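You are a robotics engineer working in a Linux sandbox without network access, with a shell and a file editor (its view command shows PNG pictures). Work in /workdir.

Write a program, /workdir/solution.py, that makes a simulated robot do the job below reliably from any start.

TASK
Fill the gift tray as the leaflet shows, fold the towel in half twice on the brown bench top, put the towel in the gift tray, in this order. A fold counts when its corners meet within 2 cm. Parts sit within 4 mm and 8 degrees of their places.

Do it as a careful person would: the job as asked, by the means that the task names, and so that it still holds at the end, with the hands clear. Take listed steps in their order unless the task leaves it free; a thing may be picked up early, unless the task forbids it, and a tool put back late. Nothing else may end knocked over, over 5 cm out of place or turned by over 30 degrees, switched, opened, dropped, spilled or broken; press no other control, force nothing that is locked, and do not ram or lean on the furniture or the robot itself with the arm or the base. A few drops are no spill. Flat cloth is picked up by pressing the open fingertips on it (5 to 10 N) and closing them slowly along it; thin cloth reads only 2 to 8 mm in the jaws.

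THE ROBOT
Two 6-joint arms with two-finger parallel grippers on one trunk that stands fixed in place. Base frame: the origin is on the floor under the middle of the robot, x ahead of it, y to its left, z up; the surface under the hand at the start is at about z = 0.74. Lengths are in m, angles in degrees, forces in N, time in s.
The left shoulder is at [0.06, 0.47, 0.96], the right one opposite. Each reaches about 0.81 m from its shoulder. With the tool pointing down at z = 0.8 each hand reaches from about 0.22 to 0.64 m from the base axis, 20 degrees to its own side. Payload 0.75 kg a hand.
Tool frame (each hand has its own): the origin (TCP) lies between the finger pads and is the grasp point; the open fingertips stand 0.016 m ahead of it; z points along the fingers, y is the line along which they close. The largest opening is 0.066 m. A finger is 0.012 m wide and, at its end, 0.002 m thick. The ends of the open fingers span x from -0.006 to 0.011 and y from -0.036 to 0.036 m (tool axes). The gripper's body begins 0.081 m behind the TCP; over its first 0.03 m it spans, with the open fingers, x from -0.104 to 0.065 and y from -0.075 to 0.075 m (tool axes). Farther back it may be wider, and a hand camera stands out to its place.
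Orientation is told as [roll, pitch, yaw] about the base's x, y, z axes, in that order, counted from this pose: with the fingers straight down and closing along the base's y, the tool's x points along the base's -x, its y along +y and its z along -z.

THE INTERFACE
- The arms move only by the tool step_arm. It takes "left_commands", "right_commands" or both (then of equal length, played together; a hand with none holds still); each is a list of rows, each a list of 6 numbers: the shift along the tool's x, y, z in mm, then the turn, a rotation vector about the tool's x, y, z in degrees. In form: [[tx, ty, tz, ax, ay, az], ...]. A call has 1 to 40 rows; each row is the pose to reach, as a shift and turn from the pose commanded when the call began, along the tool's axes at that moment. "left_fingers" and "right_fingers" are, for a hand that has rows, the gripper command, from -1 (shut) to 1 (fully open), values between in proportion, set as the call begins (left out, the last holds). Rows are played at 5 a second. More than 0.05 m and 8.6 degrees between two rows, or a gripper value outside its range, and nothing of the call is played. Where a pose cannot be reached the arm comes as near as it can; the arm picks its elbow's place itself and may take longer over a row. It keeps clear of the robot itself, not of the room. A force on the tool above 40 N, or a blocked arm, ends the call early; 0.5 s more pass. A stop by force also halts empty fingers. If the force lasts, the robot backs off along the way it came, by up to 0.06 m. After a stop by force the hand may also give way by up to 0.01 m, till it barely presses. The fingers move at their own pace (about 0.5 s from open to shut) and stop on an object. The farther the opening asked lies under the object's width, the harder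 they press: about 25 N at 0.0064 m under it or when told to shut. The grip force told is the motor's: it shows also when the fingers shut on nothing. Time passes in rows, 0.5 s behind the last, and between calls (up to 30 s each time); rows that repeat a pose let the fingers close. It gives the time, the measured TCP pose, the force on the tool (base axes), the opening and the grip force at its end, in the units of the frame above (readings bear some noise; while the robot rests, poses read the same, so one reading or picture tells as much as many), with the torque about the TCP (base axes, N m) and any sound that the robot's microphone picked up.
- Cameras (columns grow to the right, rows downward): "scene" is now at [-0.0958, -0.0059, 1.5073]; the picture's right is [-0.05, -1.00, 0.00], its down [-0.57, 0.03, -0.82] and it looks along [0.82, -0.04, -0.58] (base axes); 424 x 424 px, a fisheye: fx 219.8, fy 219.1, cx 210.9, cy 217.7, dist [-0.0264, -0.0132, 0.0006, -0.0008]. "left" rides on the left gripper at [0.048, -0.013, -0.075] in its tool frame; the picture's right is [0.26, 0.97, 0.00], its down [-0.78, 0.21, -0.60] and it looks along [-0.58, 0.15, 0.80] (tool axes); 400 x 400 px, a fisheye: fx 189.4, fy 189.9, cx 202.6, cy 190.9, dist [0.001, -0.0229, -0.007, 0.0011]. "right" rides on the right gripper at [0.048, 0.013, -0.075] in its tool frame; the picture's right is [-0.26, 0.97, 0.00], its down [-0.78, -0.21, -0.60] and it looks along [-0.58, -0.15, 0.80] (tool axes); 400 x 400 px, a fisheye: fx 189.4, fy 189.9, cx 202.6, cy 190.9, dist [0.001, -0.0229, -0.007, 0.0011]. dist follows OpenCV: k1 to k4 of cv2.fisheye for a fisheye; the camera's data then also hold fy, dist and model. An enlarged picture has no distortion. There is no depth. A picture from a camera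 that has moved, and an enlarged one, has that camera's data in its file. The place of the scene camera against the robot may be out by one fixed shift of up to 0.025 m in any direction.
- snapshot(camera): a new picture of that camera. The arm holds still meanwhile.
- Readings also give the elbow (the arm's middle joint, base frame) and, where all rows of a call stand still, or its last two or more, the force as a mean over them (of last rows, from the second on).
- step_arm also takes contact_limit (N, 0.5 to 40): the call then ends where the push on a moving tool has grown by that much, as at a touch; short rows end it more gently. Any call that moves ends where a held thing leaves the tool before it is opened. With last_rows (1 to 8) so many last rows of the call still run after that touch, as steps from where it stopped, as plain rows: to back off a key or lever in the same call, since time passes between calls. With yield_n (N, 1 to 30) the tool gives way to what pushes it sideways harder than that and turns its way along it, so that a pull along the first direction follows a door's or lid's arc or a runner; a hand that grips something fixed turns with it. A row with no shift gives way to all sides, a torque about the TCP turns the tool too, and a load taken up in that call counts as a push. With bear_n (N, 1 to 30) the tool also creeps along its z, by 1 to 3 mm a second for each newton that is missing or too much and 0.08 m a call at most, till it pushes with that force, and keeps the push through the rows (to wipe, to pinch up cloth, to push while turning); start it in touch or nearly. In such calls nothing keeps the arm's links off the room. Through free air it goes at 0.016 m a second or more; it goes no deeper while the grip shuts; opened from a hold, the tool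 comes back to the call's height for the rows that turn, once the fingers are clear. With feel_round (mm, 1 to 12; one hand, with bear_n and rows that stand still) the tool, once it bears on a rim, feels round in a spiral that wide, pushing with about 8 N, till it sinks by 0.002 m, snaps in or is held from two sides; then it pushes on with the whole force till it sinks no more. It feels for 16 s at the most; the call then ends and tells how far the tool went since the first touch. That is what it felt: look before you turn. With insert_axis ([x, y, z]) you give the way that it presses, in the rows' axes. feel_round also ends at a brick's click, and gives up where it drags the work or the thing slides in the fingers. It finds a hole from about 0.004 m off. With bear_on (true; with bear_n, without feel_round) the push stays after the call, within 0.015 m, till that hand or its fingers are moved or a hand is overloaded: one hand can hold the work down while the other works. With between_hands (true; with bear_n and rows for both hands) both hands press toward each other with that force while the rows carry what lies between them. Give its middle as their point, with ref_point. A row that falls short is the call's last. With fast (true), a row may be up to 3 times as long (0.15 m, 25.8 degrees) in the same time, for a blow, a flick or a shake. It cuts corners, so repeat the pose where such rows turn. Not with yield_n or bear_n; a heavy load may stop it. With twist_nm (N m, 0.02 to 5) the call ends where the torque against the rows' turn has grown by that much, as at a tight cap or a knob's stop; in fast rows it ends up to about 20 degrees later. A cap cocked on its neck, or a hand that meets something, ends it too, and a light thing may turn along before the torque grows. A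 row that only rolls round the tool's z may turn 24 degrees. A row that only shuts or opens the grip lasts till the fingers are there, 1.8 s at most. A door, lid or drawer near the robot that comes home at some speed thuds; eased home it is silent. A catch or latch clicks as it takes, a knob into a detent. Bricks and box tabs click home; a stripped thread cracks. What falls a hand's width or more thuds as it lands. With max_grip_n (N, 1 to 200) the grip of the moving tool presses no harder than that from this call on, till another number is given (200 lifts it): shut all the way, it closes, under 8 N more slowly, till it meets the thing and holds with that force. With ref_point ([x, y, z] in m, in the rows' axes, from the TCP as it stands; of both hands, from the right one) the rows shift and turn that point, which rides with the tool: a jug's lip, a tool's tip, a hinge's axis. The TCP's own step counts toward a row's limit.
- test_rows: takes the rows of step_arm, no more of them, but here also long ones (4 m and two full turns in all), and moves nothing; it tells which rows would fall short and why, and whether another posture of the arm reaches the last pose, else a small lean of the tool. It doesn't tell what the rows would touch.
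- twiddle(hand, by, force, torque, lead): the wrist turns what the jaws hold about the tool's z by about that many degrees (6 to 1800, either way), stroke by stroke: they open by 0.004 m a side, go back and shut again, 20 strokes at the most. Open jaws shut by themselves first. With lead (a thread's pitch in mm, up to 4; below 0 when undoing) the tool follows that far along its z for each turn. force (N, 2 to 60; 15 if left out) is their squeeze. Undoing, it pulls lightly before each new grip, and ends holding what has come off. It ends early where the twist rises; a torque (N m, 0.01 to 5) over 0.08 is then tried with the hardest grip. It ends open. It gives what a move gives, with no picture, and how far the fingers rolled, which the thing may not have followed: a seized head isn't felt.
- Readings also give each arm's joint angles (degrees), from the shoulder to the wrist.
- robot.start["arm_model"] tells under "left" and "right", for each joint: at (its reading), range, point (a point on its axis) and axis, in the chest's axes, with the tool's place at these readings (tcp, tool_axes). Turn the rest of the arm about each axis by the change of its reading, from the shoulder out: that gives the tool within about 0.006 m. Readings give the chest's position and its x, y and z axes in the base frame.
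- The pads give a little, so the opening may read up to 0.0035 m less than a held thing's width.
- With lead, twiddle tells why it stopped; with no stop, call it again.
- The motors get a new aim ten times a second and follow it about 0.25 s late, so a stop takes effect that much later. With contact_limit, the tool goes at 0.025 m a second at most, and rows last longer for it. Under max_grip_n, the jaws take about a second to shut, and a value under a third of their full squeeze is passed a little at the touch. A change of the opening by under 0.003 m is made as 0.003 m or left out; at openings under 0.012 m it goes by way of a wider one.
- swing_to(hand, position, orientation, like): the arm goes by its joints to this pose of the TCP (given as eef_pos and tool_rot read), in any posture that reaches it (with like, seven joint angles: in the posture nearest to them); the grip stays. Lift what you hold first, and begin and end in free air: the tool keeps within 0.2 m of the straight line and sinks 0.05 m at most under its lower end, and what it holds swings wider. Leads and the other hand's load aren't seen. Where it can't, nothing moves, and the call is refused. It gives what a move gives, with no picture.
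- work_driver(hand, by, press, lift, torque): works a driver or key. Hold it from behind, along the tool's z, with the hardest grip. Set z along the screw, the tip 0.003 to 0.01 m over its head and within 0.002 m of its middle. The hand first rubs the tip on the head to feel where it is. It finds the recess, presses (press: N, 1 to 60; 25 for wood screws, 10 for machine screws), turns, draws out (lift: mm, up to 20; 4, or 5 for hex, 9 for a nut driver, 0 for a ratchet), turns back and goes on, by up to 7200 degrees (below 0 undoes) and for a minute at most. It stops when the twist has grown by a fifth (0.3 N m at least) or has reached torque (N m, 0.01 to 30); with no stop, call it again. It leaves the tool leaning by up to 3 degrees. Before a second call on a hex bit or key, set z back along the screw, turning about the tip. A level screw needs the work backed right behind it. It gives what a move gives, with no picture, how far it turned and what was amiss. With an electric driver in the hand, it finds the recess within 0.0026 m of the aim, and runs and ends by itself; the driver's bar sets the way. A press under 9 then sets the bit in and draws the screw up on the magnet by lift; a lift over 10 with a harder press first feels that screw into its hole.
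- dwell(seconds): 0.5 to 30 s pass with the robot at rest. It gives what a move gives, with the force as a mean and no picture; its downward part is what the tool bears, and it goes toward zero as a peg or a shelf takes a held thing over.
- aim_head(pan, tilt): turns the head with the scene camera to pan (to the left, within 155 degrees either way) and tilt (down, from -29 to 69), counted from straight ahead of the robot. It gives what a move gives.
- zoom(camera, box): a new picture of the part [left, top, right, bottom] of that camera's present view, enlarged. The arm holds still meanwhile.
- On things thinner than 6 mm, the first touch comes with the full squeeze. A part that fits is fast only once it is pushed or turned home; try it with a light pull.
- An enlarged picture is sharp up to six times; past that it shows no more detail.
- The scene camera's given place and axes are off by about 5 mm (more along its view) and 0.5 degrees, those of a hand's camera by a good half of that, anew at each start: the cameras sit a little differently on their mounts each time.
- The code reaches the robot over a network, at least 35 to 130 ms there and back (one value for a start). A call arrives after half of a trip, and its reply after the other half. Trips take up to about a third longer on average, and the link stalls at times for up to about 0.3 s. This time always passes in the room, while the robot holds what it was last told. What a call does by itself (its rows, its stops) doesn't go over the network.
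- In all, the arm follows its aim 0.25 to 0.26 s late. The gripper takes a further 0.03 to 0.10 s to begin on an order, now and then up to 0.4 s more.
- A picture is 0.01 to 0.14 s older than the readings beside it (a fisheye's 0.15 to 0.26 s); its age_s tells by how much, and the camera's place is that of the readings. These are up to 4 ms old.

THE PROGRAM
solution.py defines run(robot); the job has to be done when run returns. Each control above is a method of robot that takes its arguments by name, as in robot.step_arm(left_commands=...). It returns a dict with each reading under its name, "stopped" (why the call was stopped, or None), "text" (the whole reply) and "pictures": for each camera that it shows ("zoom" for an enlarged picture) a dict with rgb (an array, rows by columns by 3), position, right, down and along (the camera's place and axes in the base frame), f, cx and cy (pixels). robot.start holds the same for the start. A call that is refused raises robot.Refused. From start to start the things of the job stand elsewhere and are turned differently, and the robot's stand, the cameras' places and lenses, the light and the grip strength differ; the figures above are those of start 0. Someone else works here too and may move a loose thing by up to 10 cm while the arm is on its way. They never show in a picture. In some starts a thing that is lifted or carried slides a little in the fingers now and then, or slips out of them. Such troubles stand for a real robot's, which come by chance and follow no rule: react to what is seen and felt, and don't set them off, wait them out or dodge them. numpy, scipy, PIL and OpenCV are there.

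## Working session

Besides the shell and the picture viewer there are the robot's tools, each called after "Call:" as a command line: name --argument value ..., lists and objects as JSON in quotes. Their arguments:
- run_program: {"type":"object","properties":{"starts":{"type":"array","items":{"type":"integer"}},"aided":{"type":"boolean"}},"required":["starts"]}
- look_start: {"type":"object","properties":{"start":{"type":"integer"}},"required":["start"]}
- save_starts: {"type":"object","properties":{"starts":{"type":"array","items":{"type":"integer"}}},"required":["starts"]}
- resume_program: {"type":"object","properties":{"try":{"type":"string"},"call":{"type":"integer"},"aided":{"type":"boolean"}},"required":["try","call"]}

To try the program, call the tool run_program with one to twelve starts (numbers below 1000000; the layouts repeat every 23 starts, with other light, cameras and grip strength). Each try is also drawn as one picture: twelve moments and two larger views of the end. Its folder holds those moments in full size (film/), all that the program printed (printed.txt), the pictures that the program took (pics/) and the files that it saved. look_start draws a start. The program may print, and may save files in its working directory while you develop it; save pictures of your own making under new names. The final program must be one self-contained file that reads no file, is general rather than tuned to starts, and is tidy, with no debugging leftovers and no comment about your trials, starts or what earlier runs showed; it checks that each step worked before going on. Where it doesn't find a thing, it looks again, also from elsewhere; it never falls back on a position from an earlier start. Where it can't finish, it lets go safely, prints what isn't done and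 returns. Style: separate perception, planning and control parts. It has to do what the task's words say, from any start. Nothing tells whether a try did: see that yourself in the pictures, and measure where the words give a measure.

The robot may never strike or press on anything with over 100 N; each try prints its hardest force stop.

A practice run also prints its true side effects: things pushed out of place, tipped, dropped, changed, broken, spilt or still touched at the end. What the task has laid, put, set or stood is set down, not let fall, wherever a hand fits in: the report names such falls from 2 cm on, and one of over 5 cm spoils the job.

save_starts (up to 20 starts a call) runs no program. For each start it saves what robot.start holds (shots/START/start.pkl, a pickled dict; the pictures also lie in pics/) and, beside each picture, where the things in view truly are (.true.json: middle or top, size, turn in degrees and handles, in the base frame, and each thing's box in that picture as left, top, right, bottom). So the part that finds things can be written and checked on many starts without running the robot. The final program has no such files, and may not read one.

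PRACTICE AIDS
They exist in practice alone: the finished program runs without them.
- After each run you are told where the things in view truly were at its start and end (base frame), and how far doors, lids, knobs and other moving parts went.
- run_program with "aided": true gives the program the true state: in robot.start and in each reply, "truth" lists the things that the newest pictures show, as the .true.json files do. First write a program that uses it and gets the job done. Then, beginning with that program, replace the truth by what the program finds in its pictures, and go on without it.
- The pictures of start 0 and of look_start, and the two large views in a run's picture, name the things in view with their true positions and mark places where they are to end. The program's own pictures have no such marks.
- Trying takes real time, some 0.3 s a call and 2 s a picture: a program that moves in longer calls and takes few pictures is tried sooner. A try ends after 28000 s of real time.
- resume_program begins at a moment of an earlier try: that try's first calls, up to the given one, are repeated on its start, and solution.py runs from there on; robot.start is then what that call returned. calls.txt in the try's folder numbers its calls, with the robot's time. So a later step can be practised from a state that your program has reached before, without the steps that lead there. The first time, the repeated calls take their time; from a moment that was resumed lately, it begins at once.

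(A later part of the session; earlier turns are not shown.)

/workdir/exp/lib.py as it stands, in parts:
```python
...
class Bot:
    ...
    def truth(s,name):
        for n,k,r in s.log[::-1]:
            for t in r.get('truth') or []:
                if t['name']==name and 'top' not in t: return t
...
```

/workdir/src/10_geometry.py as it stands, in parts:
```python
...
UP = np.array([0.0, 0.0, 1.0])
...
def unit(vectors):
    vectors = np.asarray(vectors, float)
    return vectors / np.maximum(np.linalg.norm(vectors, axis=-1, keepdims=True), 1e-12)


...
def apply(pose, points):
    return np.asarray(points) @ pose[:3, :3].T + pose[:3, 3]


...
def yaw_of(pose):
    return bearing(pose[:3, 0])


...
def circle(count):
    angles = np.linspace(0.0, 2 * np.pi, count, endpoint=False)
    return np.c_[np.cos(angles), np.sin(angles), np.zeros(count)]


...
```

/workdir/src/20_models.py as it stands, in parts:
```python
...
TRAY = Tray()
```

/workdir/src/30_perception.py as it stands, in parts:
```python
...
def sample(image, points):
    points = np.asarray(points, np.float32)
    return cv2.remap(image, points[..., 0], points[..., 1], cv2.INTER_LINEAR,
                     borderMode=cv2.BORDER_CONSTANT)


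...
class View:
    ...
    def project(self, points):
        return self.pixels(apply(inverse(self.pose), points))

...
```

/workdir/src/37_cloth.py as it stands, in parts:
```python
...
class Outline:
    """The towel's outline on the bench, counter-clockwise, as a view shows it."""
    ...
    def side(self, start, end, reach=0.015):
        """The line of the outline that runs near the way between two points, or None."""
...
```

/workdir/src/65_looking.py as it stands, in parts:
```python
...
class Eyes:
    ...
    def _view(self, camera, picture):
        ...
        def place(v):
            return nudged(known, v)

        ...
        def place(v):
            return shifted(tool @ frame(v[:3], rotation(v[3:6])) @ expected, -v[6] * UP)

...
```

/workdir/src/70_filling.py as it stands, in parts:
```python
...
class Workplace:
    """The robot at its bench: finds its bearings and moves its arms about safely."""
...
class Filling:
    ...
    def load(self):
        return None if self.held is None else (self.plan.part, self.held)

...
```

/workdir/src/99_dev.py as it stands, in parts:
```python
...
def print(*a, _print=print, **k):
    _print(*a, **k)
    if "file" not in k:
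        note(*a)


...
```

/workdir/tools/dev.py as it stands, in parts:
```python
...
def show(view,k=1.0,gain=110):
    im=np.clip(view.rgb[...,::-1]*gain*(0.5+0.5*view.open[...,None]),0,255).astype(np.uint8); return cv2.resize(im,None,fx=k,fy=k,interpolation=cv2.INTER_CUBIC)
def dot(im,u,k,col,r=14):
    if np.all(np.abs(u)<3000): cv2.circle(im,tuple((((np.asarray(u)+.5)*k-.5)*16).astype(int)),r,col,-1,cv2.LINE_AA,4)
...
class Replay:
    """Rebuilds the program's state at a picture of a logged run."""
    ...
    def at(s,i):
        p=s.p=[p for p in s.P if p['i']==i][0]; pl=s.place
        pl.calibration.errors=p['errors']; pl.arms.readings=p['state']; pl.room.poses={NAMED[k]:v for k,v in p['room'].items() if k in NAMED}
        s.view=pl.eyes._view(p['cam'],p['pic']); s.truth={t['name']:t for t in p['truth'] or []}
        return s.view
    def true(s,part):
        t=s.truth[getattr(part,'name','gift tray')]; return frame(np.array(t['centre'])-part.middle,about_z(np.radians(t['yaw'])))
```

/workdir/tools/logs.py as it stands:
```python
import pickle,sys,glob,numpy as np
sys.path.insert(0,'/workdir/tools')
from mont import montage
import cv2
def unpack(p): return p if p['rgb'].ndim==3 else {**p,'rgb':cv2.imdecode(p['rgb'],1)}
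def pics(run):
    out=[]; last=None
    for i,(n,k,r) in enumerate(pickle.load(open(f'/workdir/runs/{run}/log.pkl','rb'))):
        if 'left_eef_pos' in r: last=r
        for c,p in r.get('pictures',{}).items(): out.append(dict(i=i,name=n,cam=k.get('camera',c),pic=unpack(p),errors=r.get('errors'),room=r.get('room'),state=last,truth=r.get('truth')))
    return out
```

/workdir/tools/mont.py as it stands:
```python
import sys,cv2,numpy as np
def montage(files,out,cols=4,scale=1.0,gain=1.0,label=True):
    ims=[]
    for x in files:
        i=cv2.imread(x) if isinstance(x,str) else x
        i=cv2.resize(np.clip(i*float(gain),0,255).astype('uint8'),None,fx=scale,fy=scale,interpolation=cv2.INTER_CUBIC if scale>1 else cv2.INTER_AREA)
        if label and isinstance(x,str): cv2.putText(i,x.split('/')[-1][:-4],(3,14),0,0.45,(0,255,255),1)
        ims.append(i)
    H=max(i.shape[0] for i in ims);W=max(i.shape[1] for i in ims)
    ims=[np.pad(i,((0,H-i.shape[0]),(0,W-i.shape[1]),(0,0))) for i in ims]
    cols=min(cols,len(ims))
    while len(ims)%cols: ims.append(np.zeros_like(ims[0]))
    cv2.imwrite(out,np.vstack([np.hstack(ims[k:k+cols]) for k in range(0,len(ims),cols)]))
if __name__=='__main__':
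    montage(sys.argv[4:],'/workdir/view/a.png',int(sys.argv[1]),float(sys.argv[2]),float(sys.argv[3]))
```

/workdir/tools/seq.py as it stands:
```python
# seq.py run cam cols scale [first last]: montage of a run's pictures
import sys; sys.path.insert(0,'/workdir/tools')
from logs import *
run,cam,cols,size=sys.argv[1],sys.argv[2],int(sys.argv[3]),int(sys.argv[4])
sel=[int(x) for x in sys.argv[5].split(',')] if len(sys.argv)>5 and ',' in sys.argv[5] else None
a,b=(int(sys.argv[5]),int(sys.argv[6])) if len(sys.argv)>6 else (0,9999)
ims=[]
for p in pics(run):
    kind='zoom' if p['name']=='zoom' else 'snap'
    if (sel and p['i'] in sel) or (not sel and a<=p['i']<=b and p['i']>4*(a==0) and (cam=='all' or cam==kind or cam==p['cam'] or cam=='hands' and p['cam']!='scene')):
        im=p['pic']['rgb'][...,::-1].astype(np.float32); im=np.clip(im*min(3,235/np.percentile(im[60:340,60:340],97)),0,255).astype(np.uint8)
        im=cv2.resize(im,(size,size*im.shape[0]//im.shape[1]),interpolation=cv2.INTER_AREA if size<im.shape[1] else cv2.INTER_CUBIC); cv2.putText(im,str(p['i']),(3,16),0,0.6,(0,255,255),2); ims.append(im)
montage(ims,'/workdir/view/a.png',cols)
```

View /workdir/view/a.png

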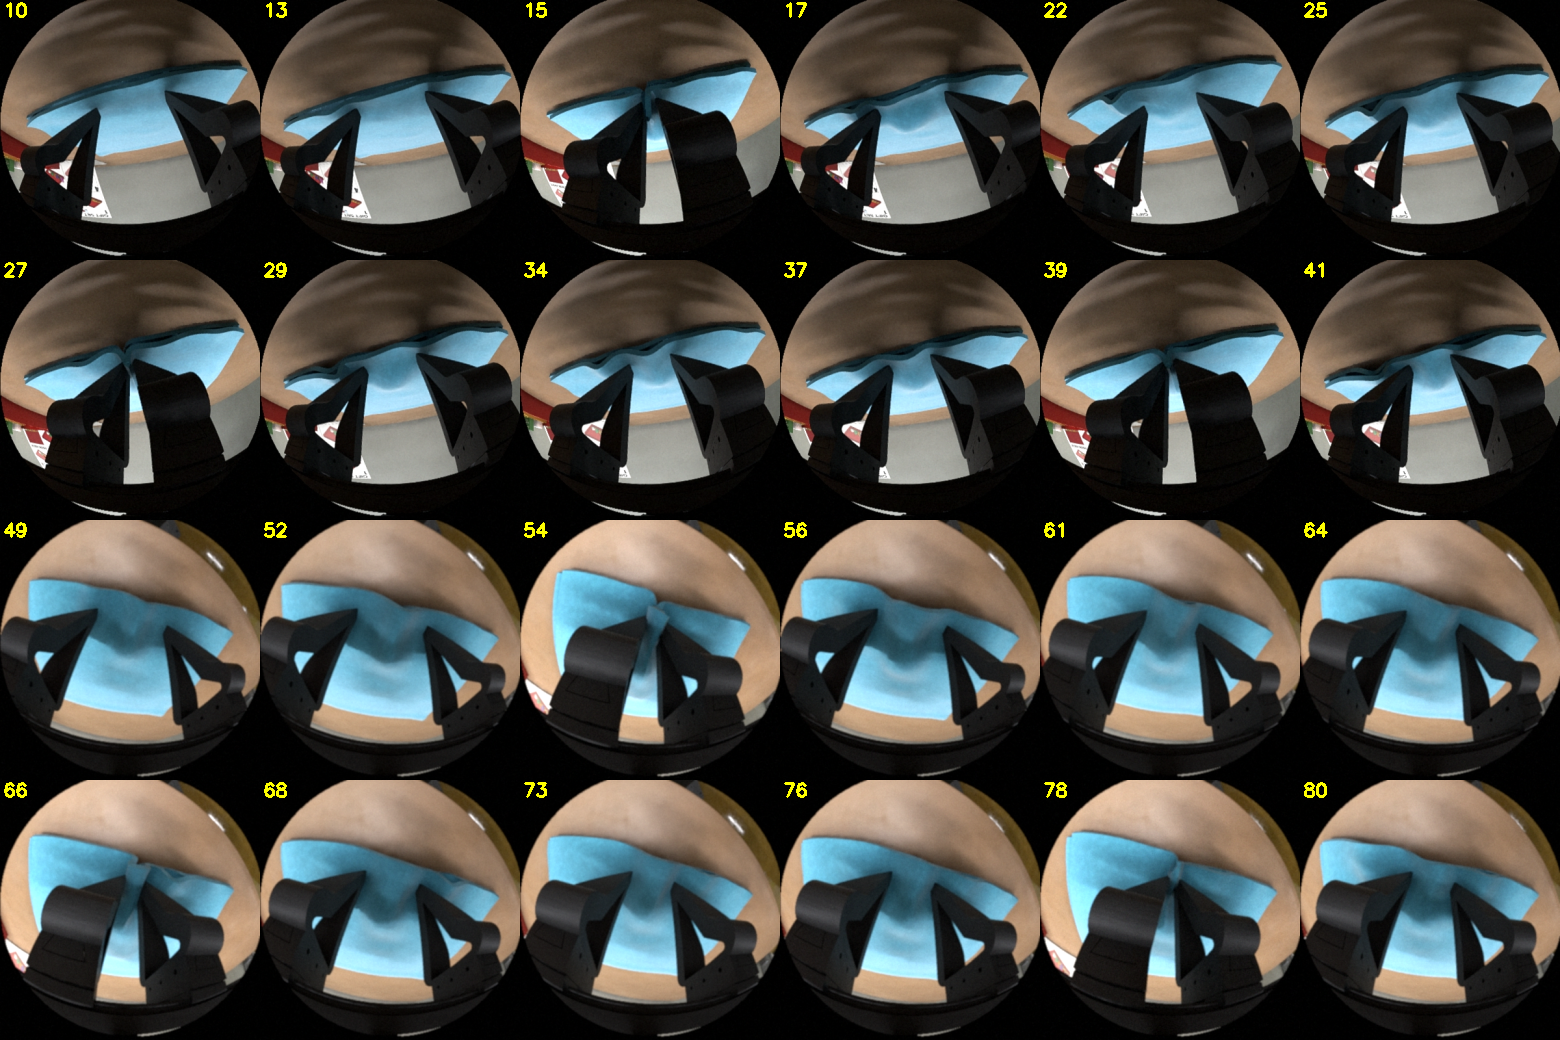

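```bash
cd /workdir && cat > /tmp/a.py <<'E'
exec(open('/workdir/tools/dev.py').read())
ims=[]
R=Replay('027_start2')
for i in (10,13,15,49,52,54):
    v=R.at(i); im=show(v,1.3,95)
    for p in R.truth['towel']['own_corners']: dot(im,v.project(np.array(p)),1.3,(255,0,255),30)
    c=np.array(R.truth['towel']['own_corners'])
    for h in (0.004,0.014):
        o=Outline(v,h); u=unit((c[0]-c[1])*[1,1,0]); w=np.cross(u,UP)
        l=o.side(c[3]+0.06*w,c[3],0.04); r=o.side(c[2],c[2]+0.06*w,0.04); n=o.side(c[0],c[1],0.03)
        print(i,h,[None if s is None else round(1000*(s.point-k)@s.inward,1) for s,k in ((l,c[3]),(r,c[2]),(n,c[0]))])
    for p,s in zip(o.points[::2],o.sure[::2]): dot(im,v.project(p+0.014*UP),1.3,(0,255,0) if s else (0,0,255))
    ims.append(im)
montage(ims,'/workdir/view/a.png',3)
E
python3 /tmp/a.py
```

```text
10 0.004 [np.float64(-16.9), np.float64(-33.1), np.float64(5.2)]
10 0.014 [np.float64(0.8), np.float64(-7.2), np.float64(-4.7)]
13 0.004 [None, np.float64(-36.9), np.float64(10.6)]
13 0.014 [None, np.float64(-7.4), np.float64(-0.6)]
15 0.004 [np.float64(-16.3), np.float64(-21.3), np.float64(16.4)]
15 0.014 [np.float64(-1.5), np.float64(-3.8), np.float64(5.0)]
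49 0.004 [np.float64(-15.2), np.float64(-10.6), np.float64(-1.5)]
49 0.014 [np.float64(-1.7), np.float64(-0.5), np.float64(-3.5)]
52 0.004 [np.float64(-17.1), None, np.float64(-0.9)]
52 0.014 [np.float64(-2.1), None, np.float64(-3.4)]
54 0.004 [np.float64(-15.2), np.float64(-14.3), np.float64(9.3)]
54 0.014 [np.float64(-3.1), np.float64(-5.6), np.float64(5.6)]
```

View /workdir/view/a.png

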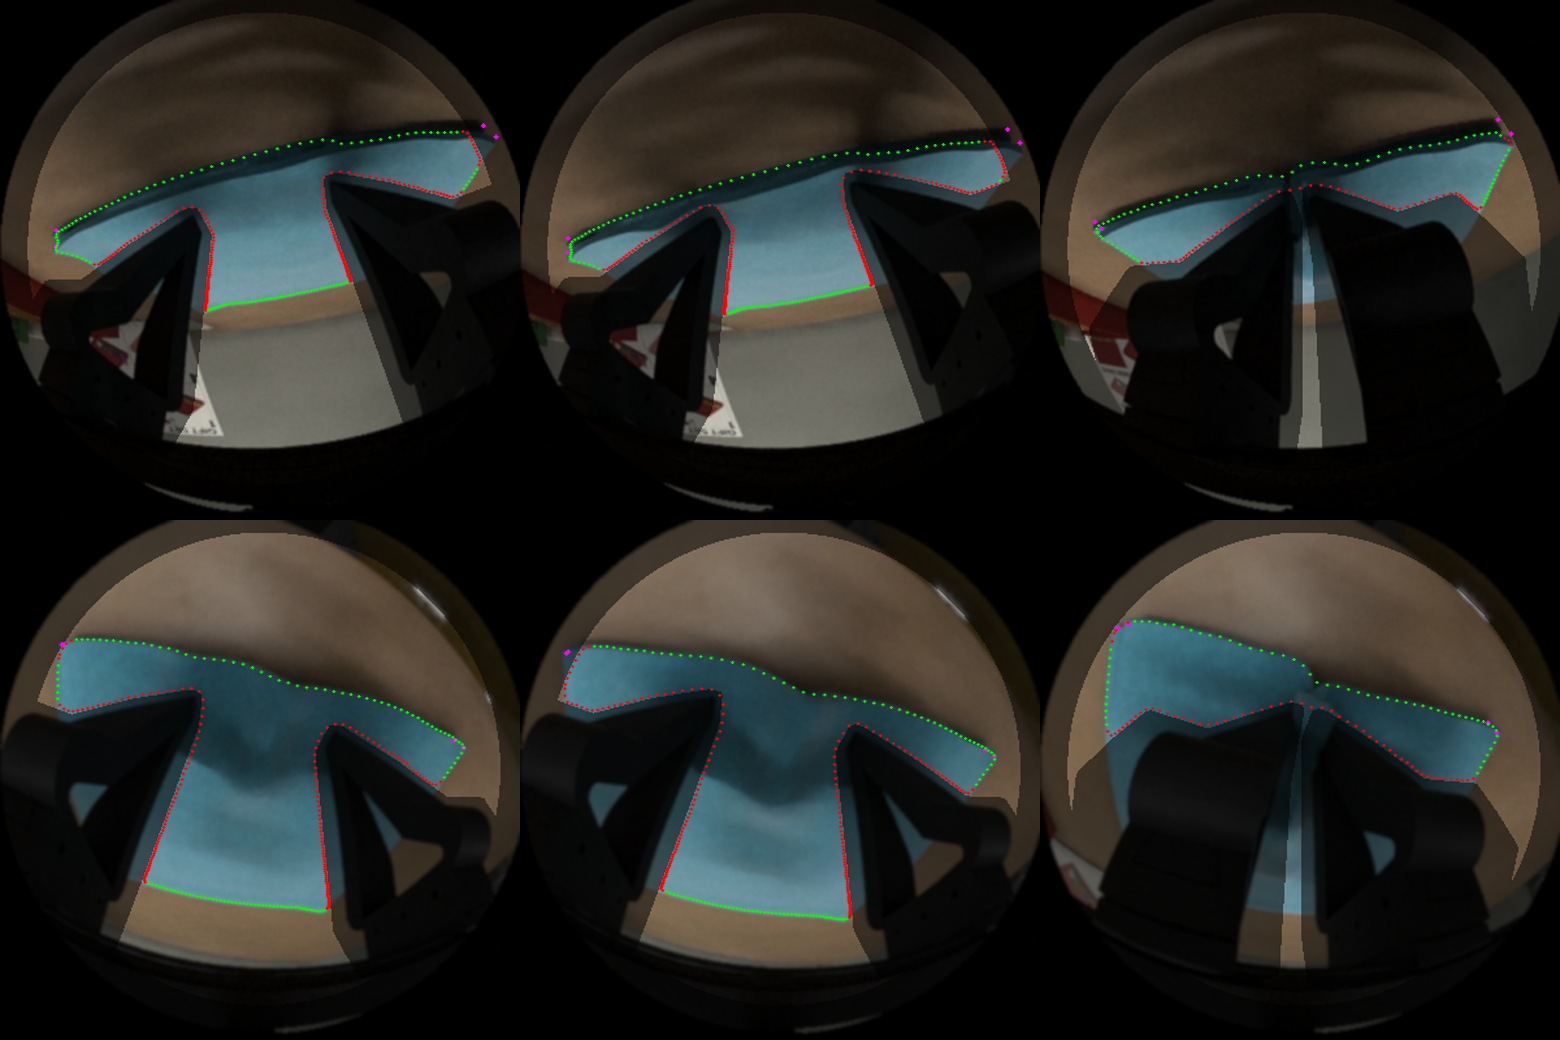

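```bash
cd /workdir && cat > /tmp/a.py <<'E'
exec(open('/workdir/tools/dev.py').read())
L=pickle.load(open('/workdir/tools/layouts.pkl','rb'))
print(type(L), L[0] if not isinstance(L,dict) else list(L.items())[0])
E
python3 /tmp/a.py | cut -c1-900; ls shots/0 shots/0/pics; python3 -c "
import json;print(json.load(open('shots/0/pics/000_scene.true.json')))" | cut -c1-1500
```

```text
<class 'dict'> (0, {'tray': array([[-1. , -0.1,  0. ,  0.6],
       [ 0.1, -1. ,  0. , -0.4],
       [ 0. ,  0. ,  1. ,  0.7],
       [ 0. ,  0. ,  0. ,  1. ]]), 'leaflet': array([[ 0.9, -0.1,  0.3,  0.7],
       [ 0.1,  1. ,  0. , -0.2],
       [-0.3,  0. ,  0.9,  0.7],
       [ 0. ,  0. ,  0. ,  1. ]]), 'edge': 0.235, 'left': 0.635, 'towel': array([[0.3, 0.3, 0.8],
       [0.4, 0.3, 0.7],
       [0.6, 0.2, 0.7],
       [0.3, 0.1, 0.7]])})
shots/0:
pics
start.pkl

shots/0/pics:
000_left.json
000_left.png
000_left.true.json
000_right.json
000_right.png
000_right.true.json
000_scene.json
000_scene.png
000_scene.true.json
{'time_s': 0.0, 'things': [{'name': 'gift tray', 'centre': [0.55, -0.398, 0.76], 'size': [0.25, 0.32, 0.04], 'yaw': 172.0, 'tilt': 0, 'foot_top_z': [0.74, 0.78], 'box': [247, 243, 323, 294]}, {'name': 'hair mask jar', 'centre': [0.303, -0.225, 0.765], 'size': [0.05, 0.05, 0.05], 'yaw': 142.0, 'tilt': 0, 'foot_top_z': [0.74, 0.79], 'box': [250, 306, 266, 324]}, {'name': 'shampoo bar box', 'centre': [0.496, 0.064, 0.775], 'size': [0.054, 0.025, 0.07], 'yaw': -3.0, 'tilt': 0, 'foot_top_z': [0.74, 0.81], 'box': [179, 269, 188, 289]}, {'name': 'hair oil bottle', 'centre': [0.472, -0.166, 0.785], 'size': [0.032, 0.031, 0.091], 'yaw': 153.0, 'tilt': 0, 'foot_top_z': [0.74, 0.831], 'box': [233, 271, 241, 289]}, {'name': 'hair tie box', 'centre': [0.487, -0.057, 0.78], 'size': [0.042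, 0.02, 0.08], 'yaw': -56.0, 'tilt': 0, 'foot_top_z': [0.74, 0.82], 'box': [206, 269, 216, 288]}, {'name': 'hair mist bottle', 'centre': [0.552, -0.065, 0.789], 'size': [0.024, 0.023, 0.098], 'yaw': -114.0, 'tilt': 0, 'foot_top_z': [0.74, 0.838], 'box': [210, 258, 215, 272]}, {'name': 'conditioner bottle', 'centre': [0.604, 0.025, 0.799], 'size': [0.04, 0.039, 0.118], 'yaw': -84.0, 'tilt': 0, 'foot_top_z': [0.74, 0.858]}, {'name': 'towel', 'centre': [0.405, 0.247, 0.758], 'corners': [[0.282, 0.316, 0.754], [0.341, 0.088, 0.743], [0.572, 0.179, 0.743], [0.469, 0.309, 0.743]], 'top_z': 0.808, 'own_corners': [[0.282, 0.316, 0.754], [0.403, 0.266, 0.743], [0.572, 0.179, 0.743], [0.341, 0.088, 0.743]], 'lies_op
```

```bash
cd /workdir && cat > /tmp/a.py <<'E'
exec(open('/workdir/tools/dev.py').read())
L=pickle.load(open('/workdir/tools/layouts.pkl','rb'))
ims=[]
for k,l in L.items():
    im=np.full((260,380,3),255,np.uint8); f=lambda p:(int((0.68-p[1])*280),int((0.95-p[0])*280))
    def poly(P,c,t=1): cv2.polylines(im,[np.int32([f(p) for p in P])],True,c,t,cv2.LINE_AA)
    T=l['tray']; sq=np.array([[-1,-1,0],[1,-1,0],[1,1,0],[-1,1,0]])
    poly(apply(T,sq*[.125,.16,0]),(0,0,200),2); poly(apply(T,sq*[.033,.156,0]+[-.088,0,0]),(0,180,220),2)
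    cv2.circle(im,f(apply(T,[-.088,.1267,0])),5,(200,0,200),-1)
    poly(apply(l['leaflet'],np.array([[0,-.21,0],[0,.21,0]])),(80,80,80),2)
    poly([(l['edge'],l['left']),(l['edge'],-.7)],(0,80,140)); poly(l['towel'],(200,120,0))
    poly([(.269,.209),(.327,-.046),(.56,.013),(.5,.265)],(0,160,0))
    cv2.circle(im,f((.06,-.47)),4,(0,0,0),-1); cv2.circle(im,f((.06,-.47)),int(.58*280),(170,170,170)); cv2.circle(im,f((.06,.47)),int(.58*280),(170,170,170))
    b=apply(T,TRAY.BAY)
    cv2.putText(im,f"{k} yaw {np.degrees(yaw_of(T)):.0f} r {np.linalg.norm(b[:2]-[.06,-.47]):.2f}",(3,14),0,0.5,(0,0,0),1); ims.append(im)
montage(ims,'/workdir/view/a.png',4)
E
python3 /tmp/a.py
```

```text
Traceback (most recent call last):
  File "/tmp/a.py", line 10, in <module>
    poly(apply(l['leaflet'],np.array([[0,-.21,0],[0,.21,0]])),(80,80,80),2)
         ~~~~~^^^^^^^^^^^^^^^^^^^^^^^^^^^^^^^^^^^^^^^^^^^^^^^
  File "<string>", line 83, in apply
TypeError: 'NoneType' object is not subscriptable
```

View /workdir/view/a.png

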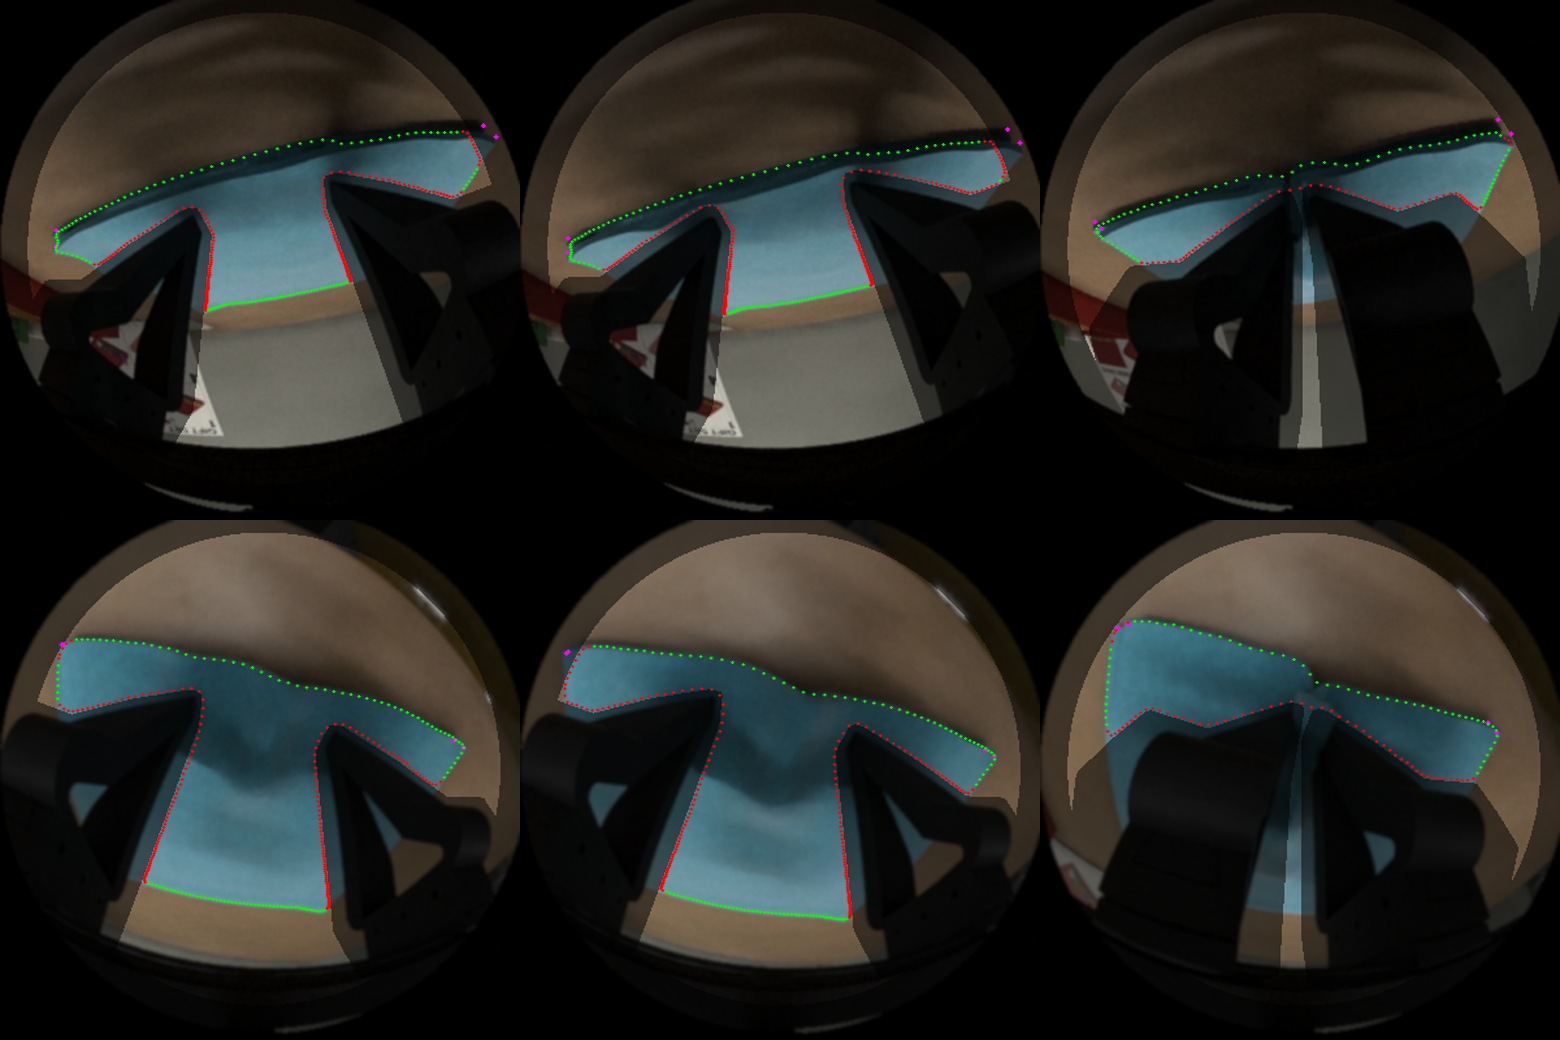

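```bash
cd /workdir && sed -i "s/^    poly(apply(l\['leaflet'\]/    if l['leaflet'] is not None: poly(apply(l['leaflet']/" /tmp/a.py && python3 /tmp/a.py
```

```text
(no output)
```

View /workdir/view/a.png

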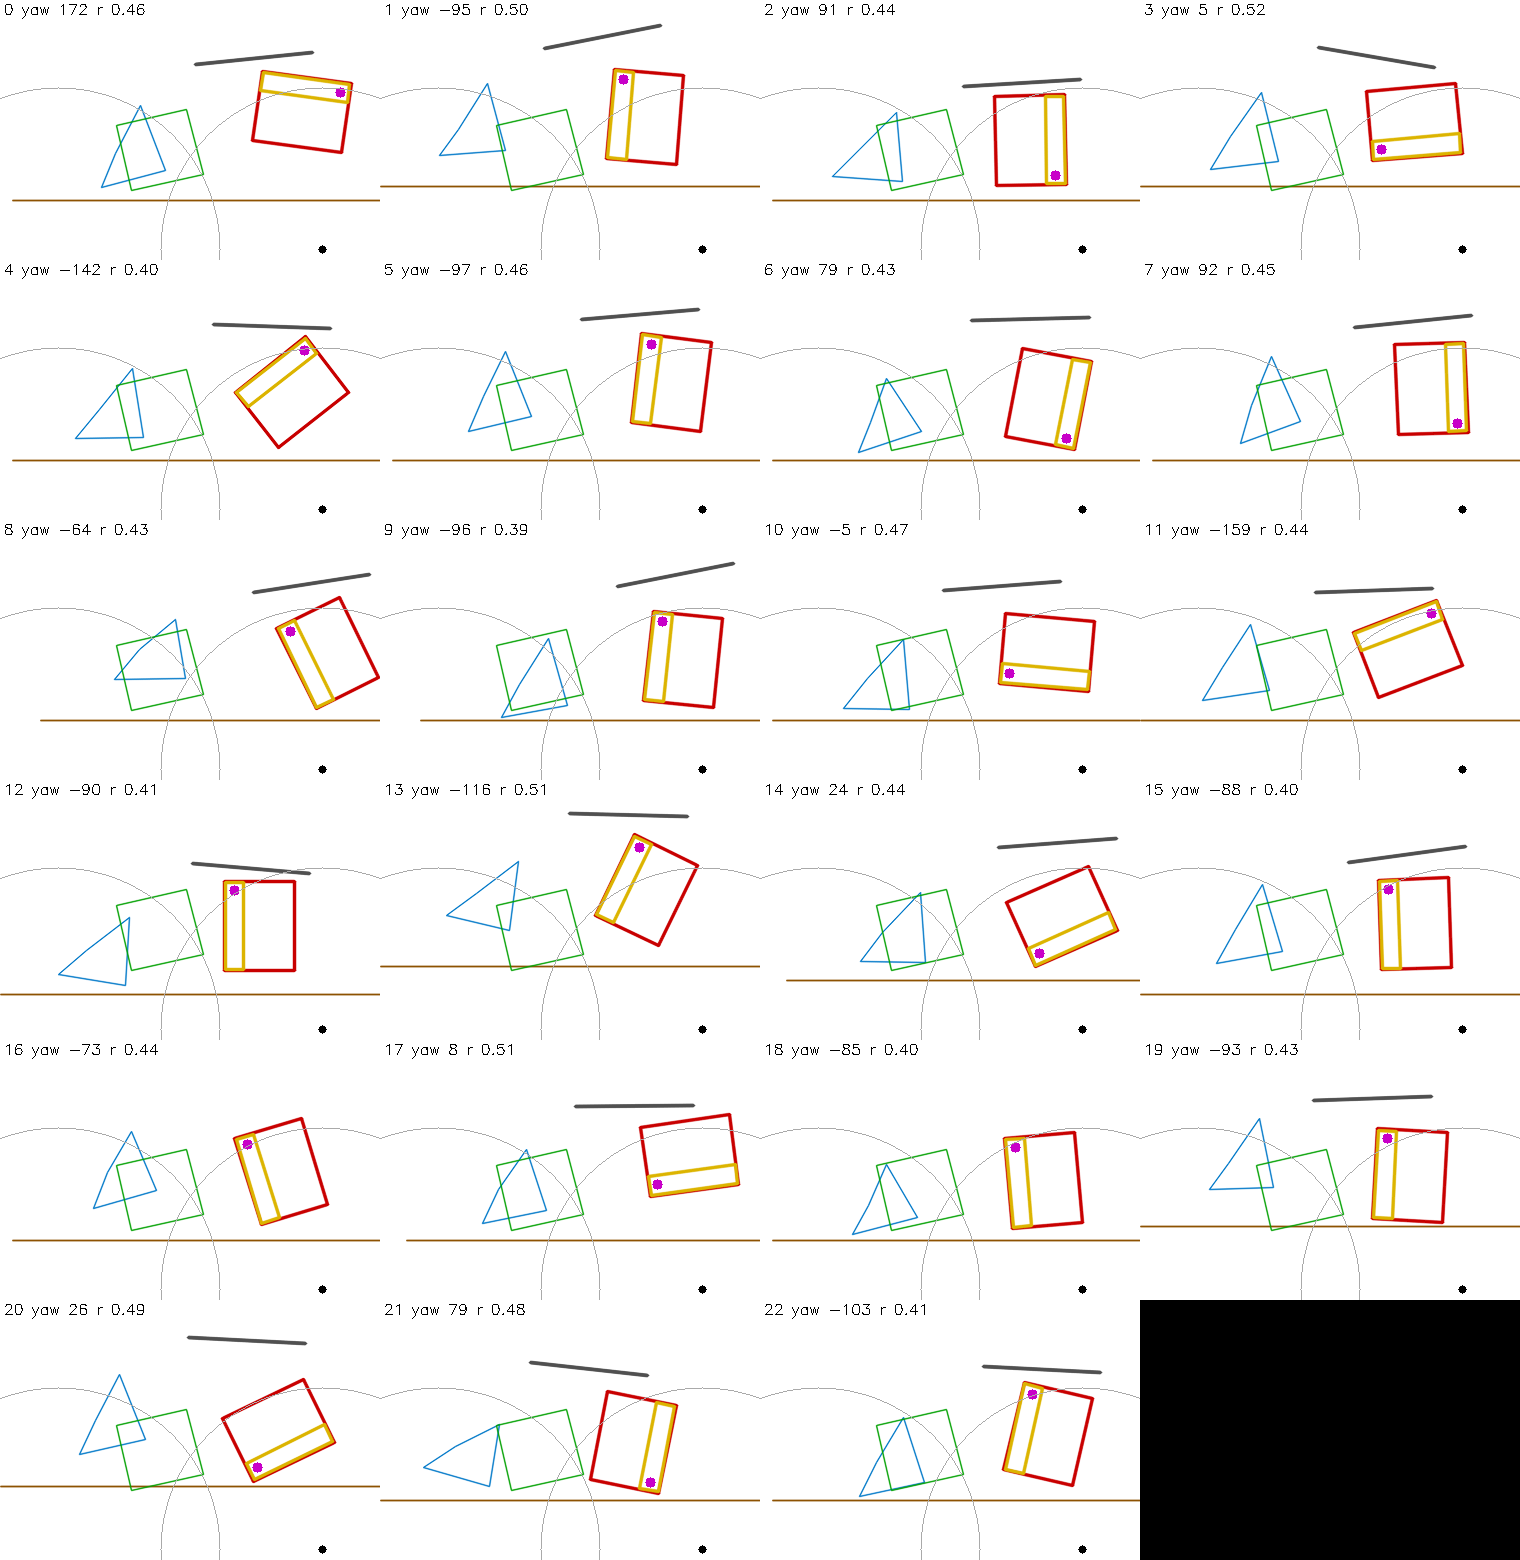

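```bash
cd /workdir && cat >> tools/dev.py <<'E'
def plan_image(view,z=0.744,k=0.001,box=(0.15,0.75,-0.2,0.6)):
    xs=np.arange(box[1],box[0],-k); ys=np.arange(box[3],box[2],-k)
    g=np.stack(np.broadcast_arrays(xs[:,None],ys,z),-1)
    return sample(show(view),view.project(g)), lambda p: np.array([(box[3]-p[1])/k,(box[1]-p[0])/k])
class Shot:
    def __init__(s,k):
        s.start=pickle.load(open(f'/workdir/shots/{k}/start.pkl','rb')); s.Refused=Exception; s.place=Workplace(s)
        s.view=s.place.eyes._view('scene',s.start['pictures']['scene'])
        s.truth={t['name']:t for t in json.load(open(f'/workdir/shots/{k}/pics/000_scene.true.json'))['things']}
E
cat > /tmp/a.py <<'E'
exec(open('/workdir/tools/dev.py').read())
ims=[]
for k in range(23):
    S=Shot(k); o=Outline(S.view)
    im,f=plan_image(S.view,box=(0.18,0.75,-0.05,0.55),k=0.002)
    for p,s in zip(o.points[::4],o.sure[::4]): dot(im,f(p),1,(0,255,0) if s else (0,0,255))
    for i,p in enumerate(S.truth['towel']['own_corners']): cv2.putText(im,str(i+1),tuple(np.int32(f(p))),0,0.5,(0,255,255),1); dot(im,f(p),1,(255,0,255),30)
    cv2.putText(im,str(k),(3,16),0,0.6,(0,255,255),2)
    ims.append(im)
montage(ims,'/workdir/view/a.png',5)
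E
python3 /tmp/a.py
```

```text
(no output)
```

View /workdir/view/a.png

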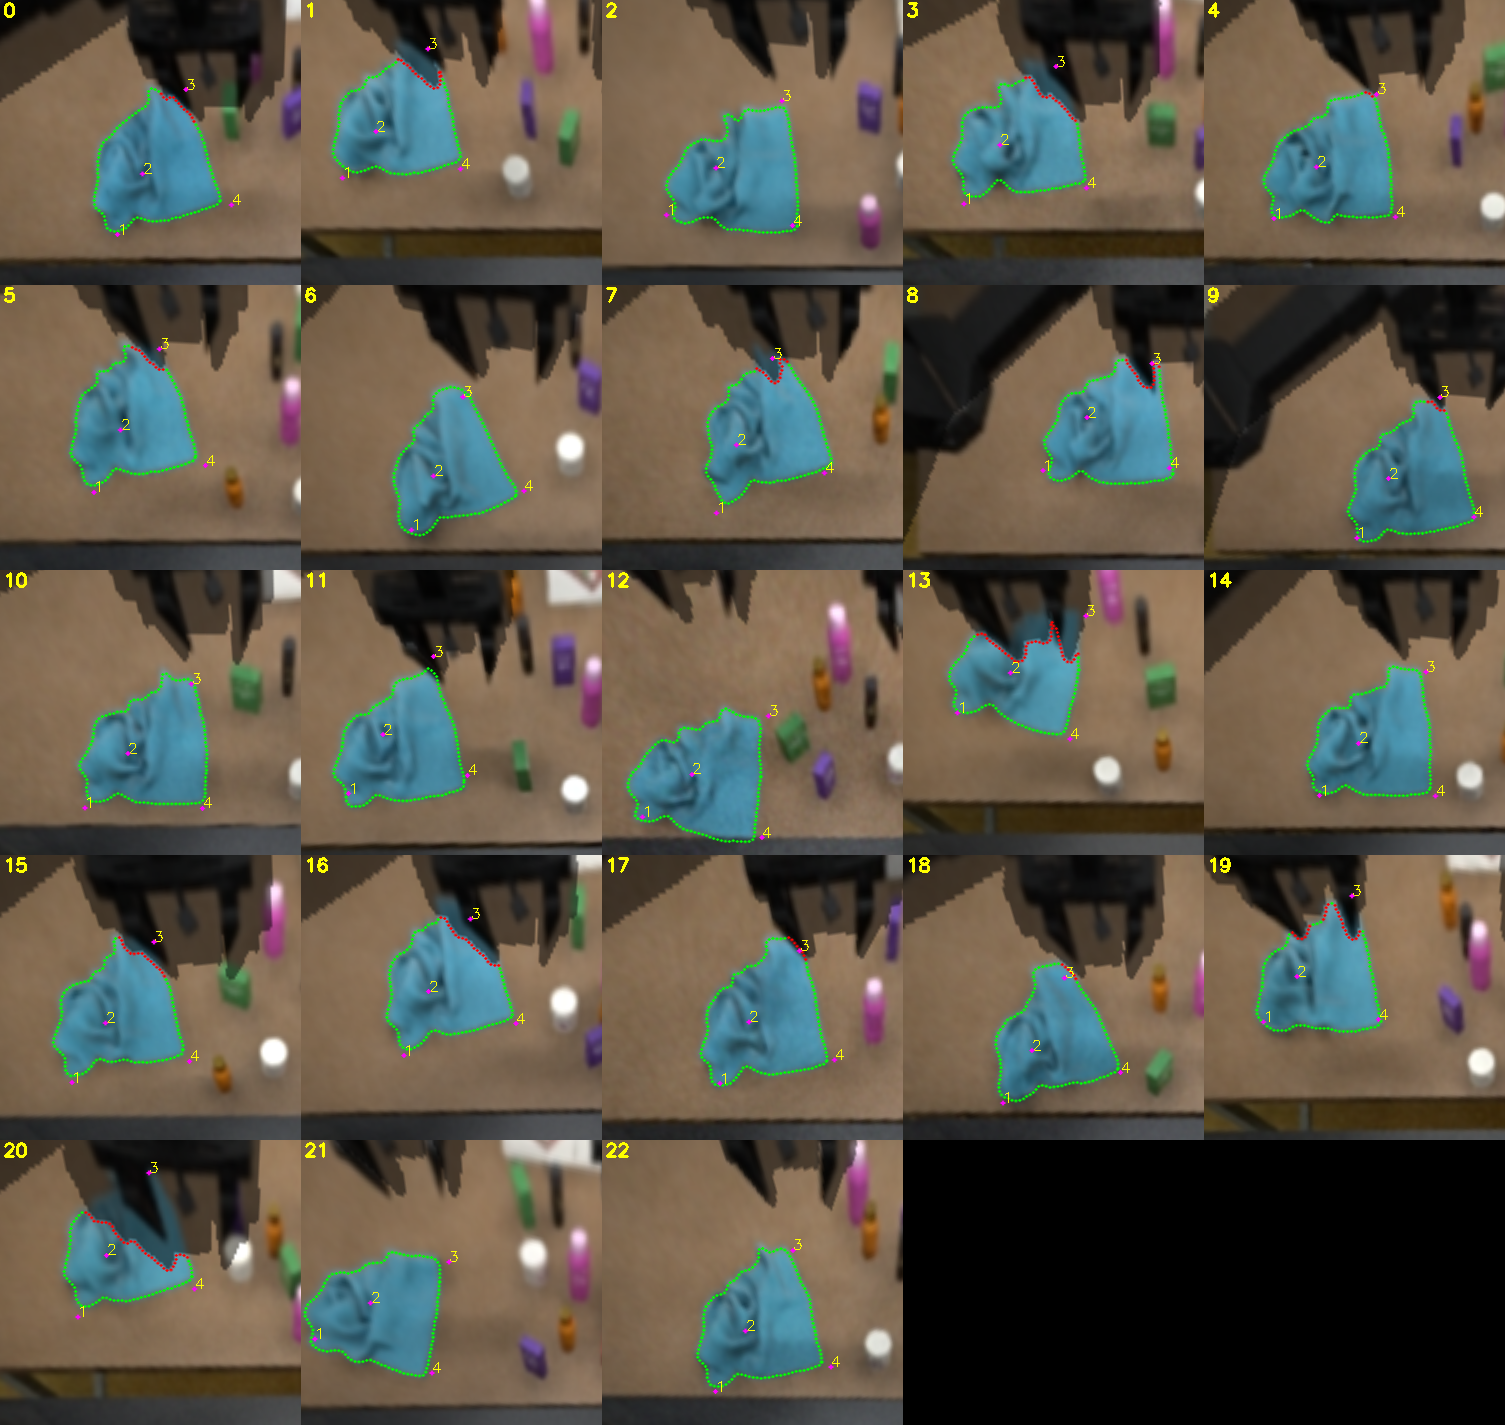

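```bash
cd /workdir && for r in 022_start2 023_start2; do grep -v sink runs/$r/notes.txt | head -14 | cut -c1-220; done; python3 tools/seq.py 023_start2 zoom 4 380 5 40
```

```text
[5 435s] LOOK start [[302, 467, 6], [555, 464, 4], [548, -34, 3], [296, -21, 8]] top 0.748 open 1.0
[11 454s] pinched right reach 12.4387 tilt 35.1988 width 0.0029 [1.4 1.8 1.4] [-0.8  8.3  2.1]
[14 457s] LOOK one [[308, 449, 5], [564, 443, 4], [528, -28, 13], [314, -39, 8]] top 0.762 open 0.97
[21 476s] pinched left reach 20.3758 tilt 20.38 width 0.0043 [0.  1.2 1.8] [4.5 1.2 2.2]
[23 477s] LOOK pinched [[305, 435, 5], [561, 436, 4], [528, -26, 18], [318, -34, 19]] top 0.768 open 0.99
[25 488s] at [(22, 0.004, [327, 183, 501]), (12, 0.0029, [332, -24, 497])]
[26 488s] LOOK hanging [[402, 225, 53], [360, 10, 24], [330, -17, 494], [319, 182, 507]] top 1.25 open 0.09
[27 496s] at [(25, 0.004, [558, 179, 225]), (25, 0.0029, [564, -24, 225])]
[28 496s] LOOK apex [[335, 252, 3], [296, -2, 3], [562, -19, 221], [552, 176, 233]] top 0.978 open 0.55
[29 499s] at [(33, 0.004, [495, 200, 154]), (25, 0.0029, [470, -2, 160])]
[30 499s] LOOK 0.16 [[335, 252, 3], [296, -2, 3], [468, 2, 156], [491, 198, 163]] top 0.915 open 0.54
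[31 502s] at [(33, 0.004, [438, 206, 98]), (25, 0.0029, [408, 7, 96])]
[32 502s] LOOK 0.1 [[335, 252, 3], [296, -2, 3], [406, 9, 92], [434, 204, 106]] top 0.852 open 0.54
[33 504s] at [(39, 0.004, [388, 213, 48]), (25, 0.0029, [360, 14, 47])]
[5 338s] LOOK start [[321, 422, 3], [415, 323, 3], [549, 191, 3], [300, 170, 3]] top 0.794 open 0.36
[11 354s] pinched left reach 29.8175 tilt 4.0 width 0.004 [-1.   1.3 -0.6] [3.4 3.4 0.1]
[13 361s] at [(20, 0.004, [259, -42, 21])]
[14 361s] LOOK dragged [[300, 413, 3], [402, 314, 4], [494, -29, 3], [261, -42, 26]] top 0.783 open 0.74
[20 380s] pinched right reach 16.1643 tilt 27.7669 width 0.0025 [2.7 1.9 1.3] [-1.1  8.8  2.4]
[22 381s] LOOK pinched [[298, 412, 3], [402, 314, 4], [487, -18, 21], [266, -42, 25]] top 0.783 open 0.76
[24 392s] at [(20, 0.0029, [270, 149, 500]), (17, 0.0025, [328, -53, 496])]
[25 392s] LOOK hanging [[294, 220, 36], [328, -32, 15], [330, -57, 503], [266, 149, 506]] top 1.251 open 0.12
[27 395s] LOOK hanging [[290, 218, 36], [326, -34, 16], [329, -57, 504], [266, 149, 507]] top 1.252 open 0.11
[28 403s] at [(20, 0.0029, [513, 210, 224]), (22, 0.0025, [572, 11, 227])]
[29 403s] LOOK apex [[286, 220, 3], [326, -34, 3], [572, 6, 235], [511, 208, 232]] top 0.975 open 0.57
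[30 408s] at [(31, 0.0029, [394, 206, 99]), (20, 0.0025, [431, 5, 99])]
[31 408s] LOOK 0.1 [[286, 220, 3], [326, -34, 3], [436, 2, 107], [393, 204, 106]] top 0.85 open 0.55
[32 410s] at [(34, 0.0029, [334, 199, 38]), (20, 0.0025, [371, -3, 37])]
```

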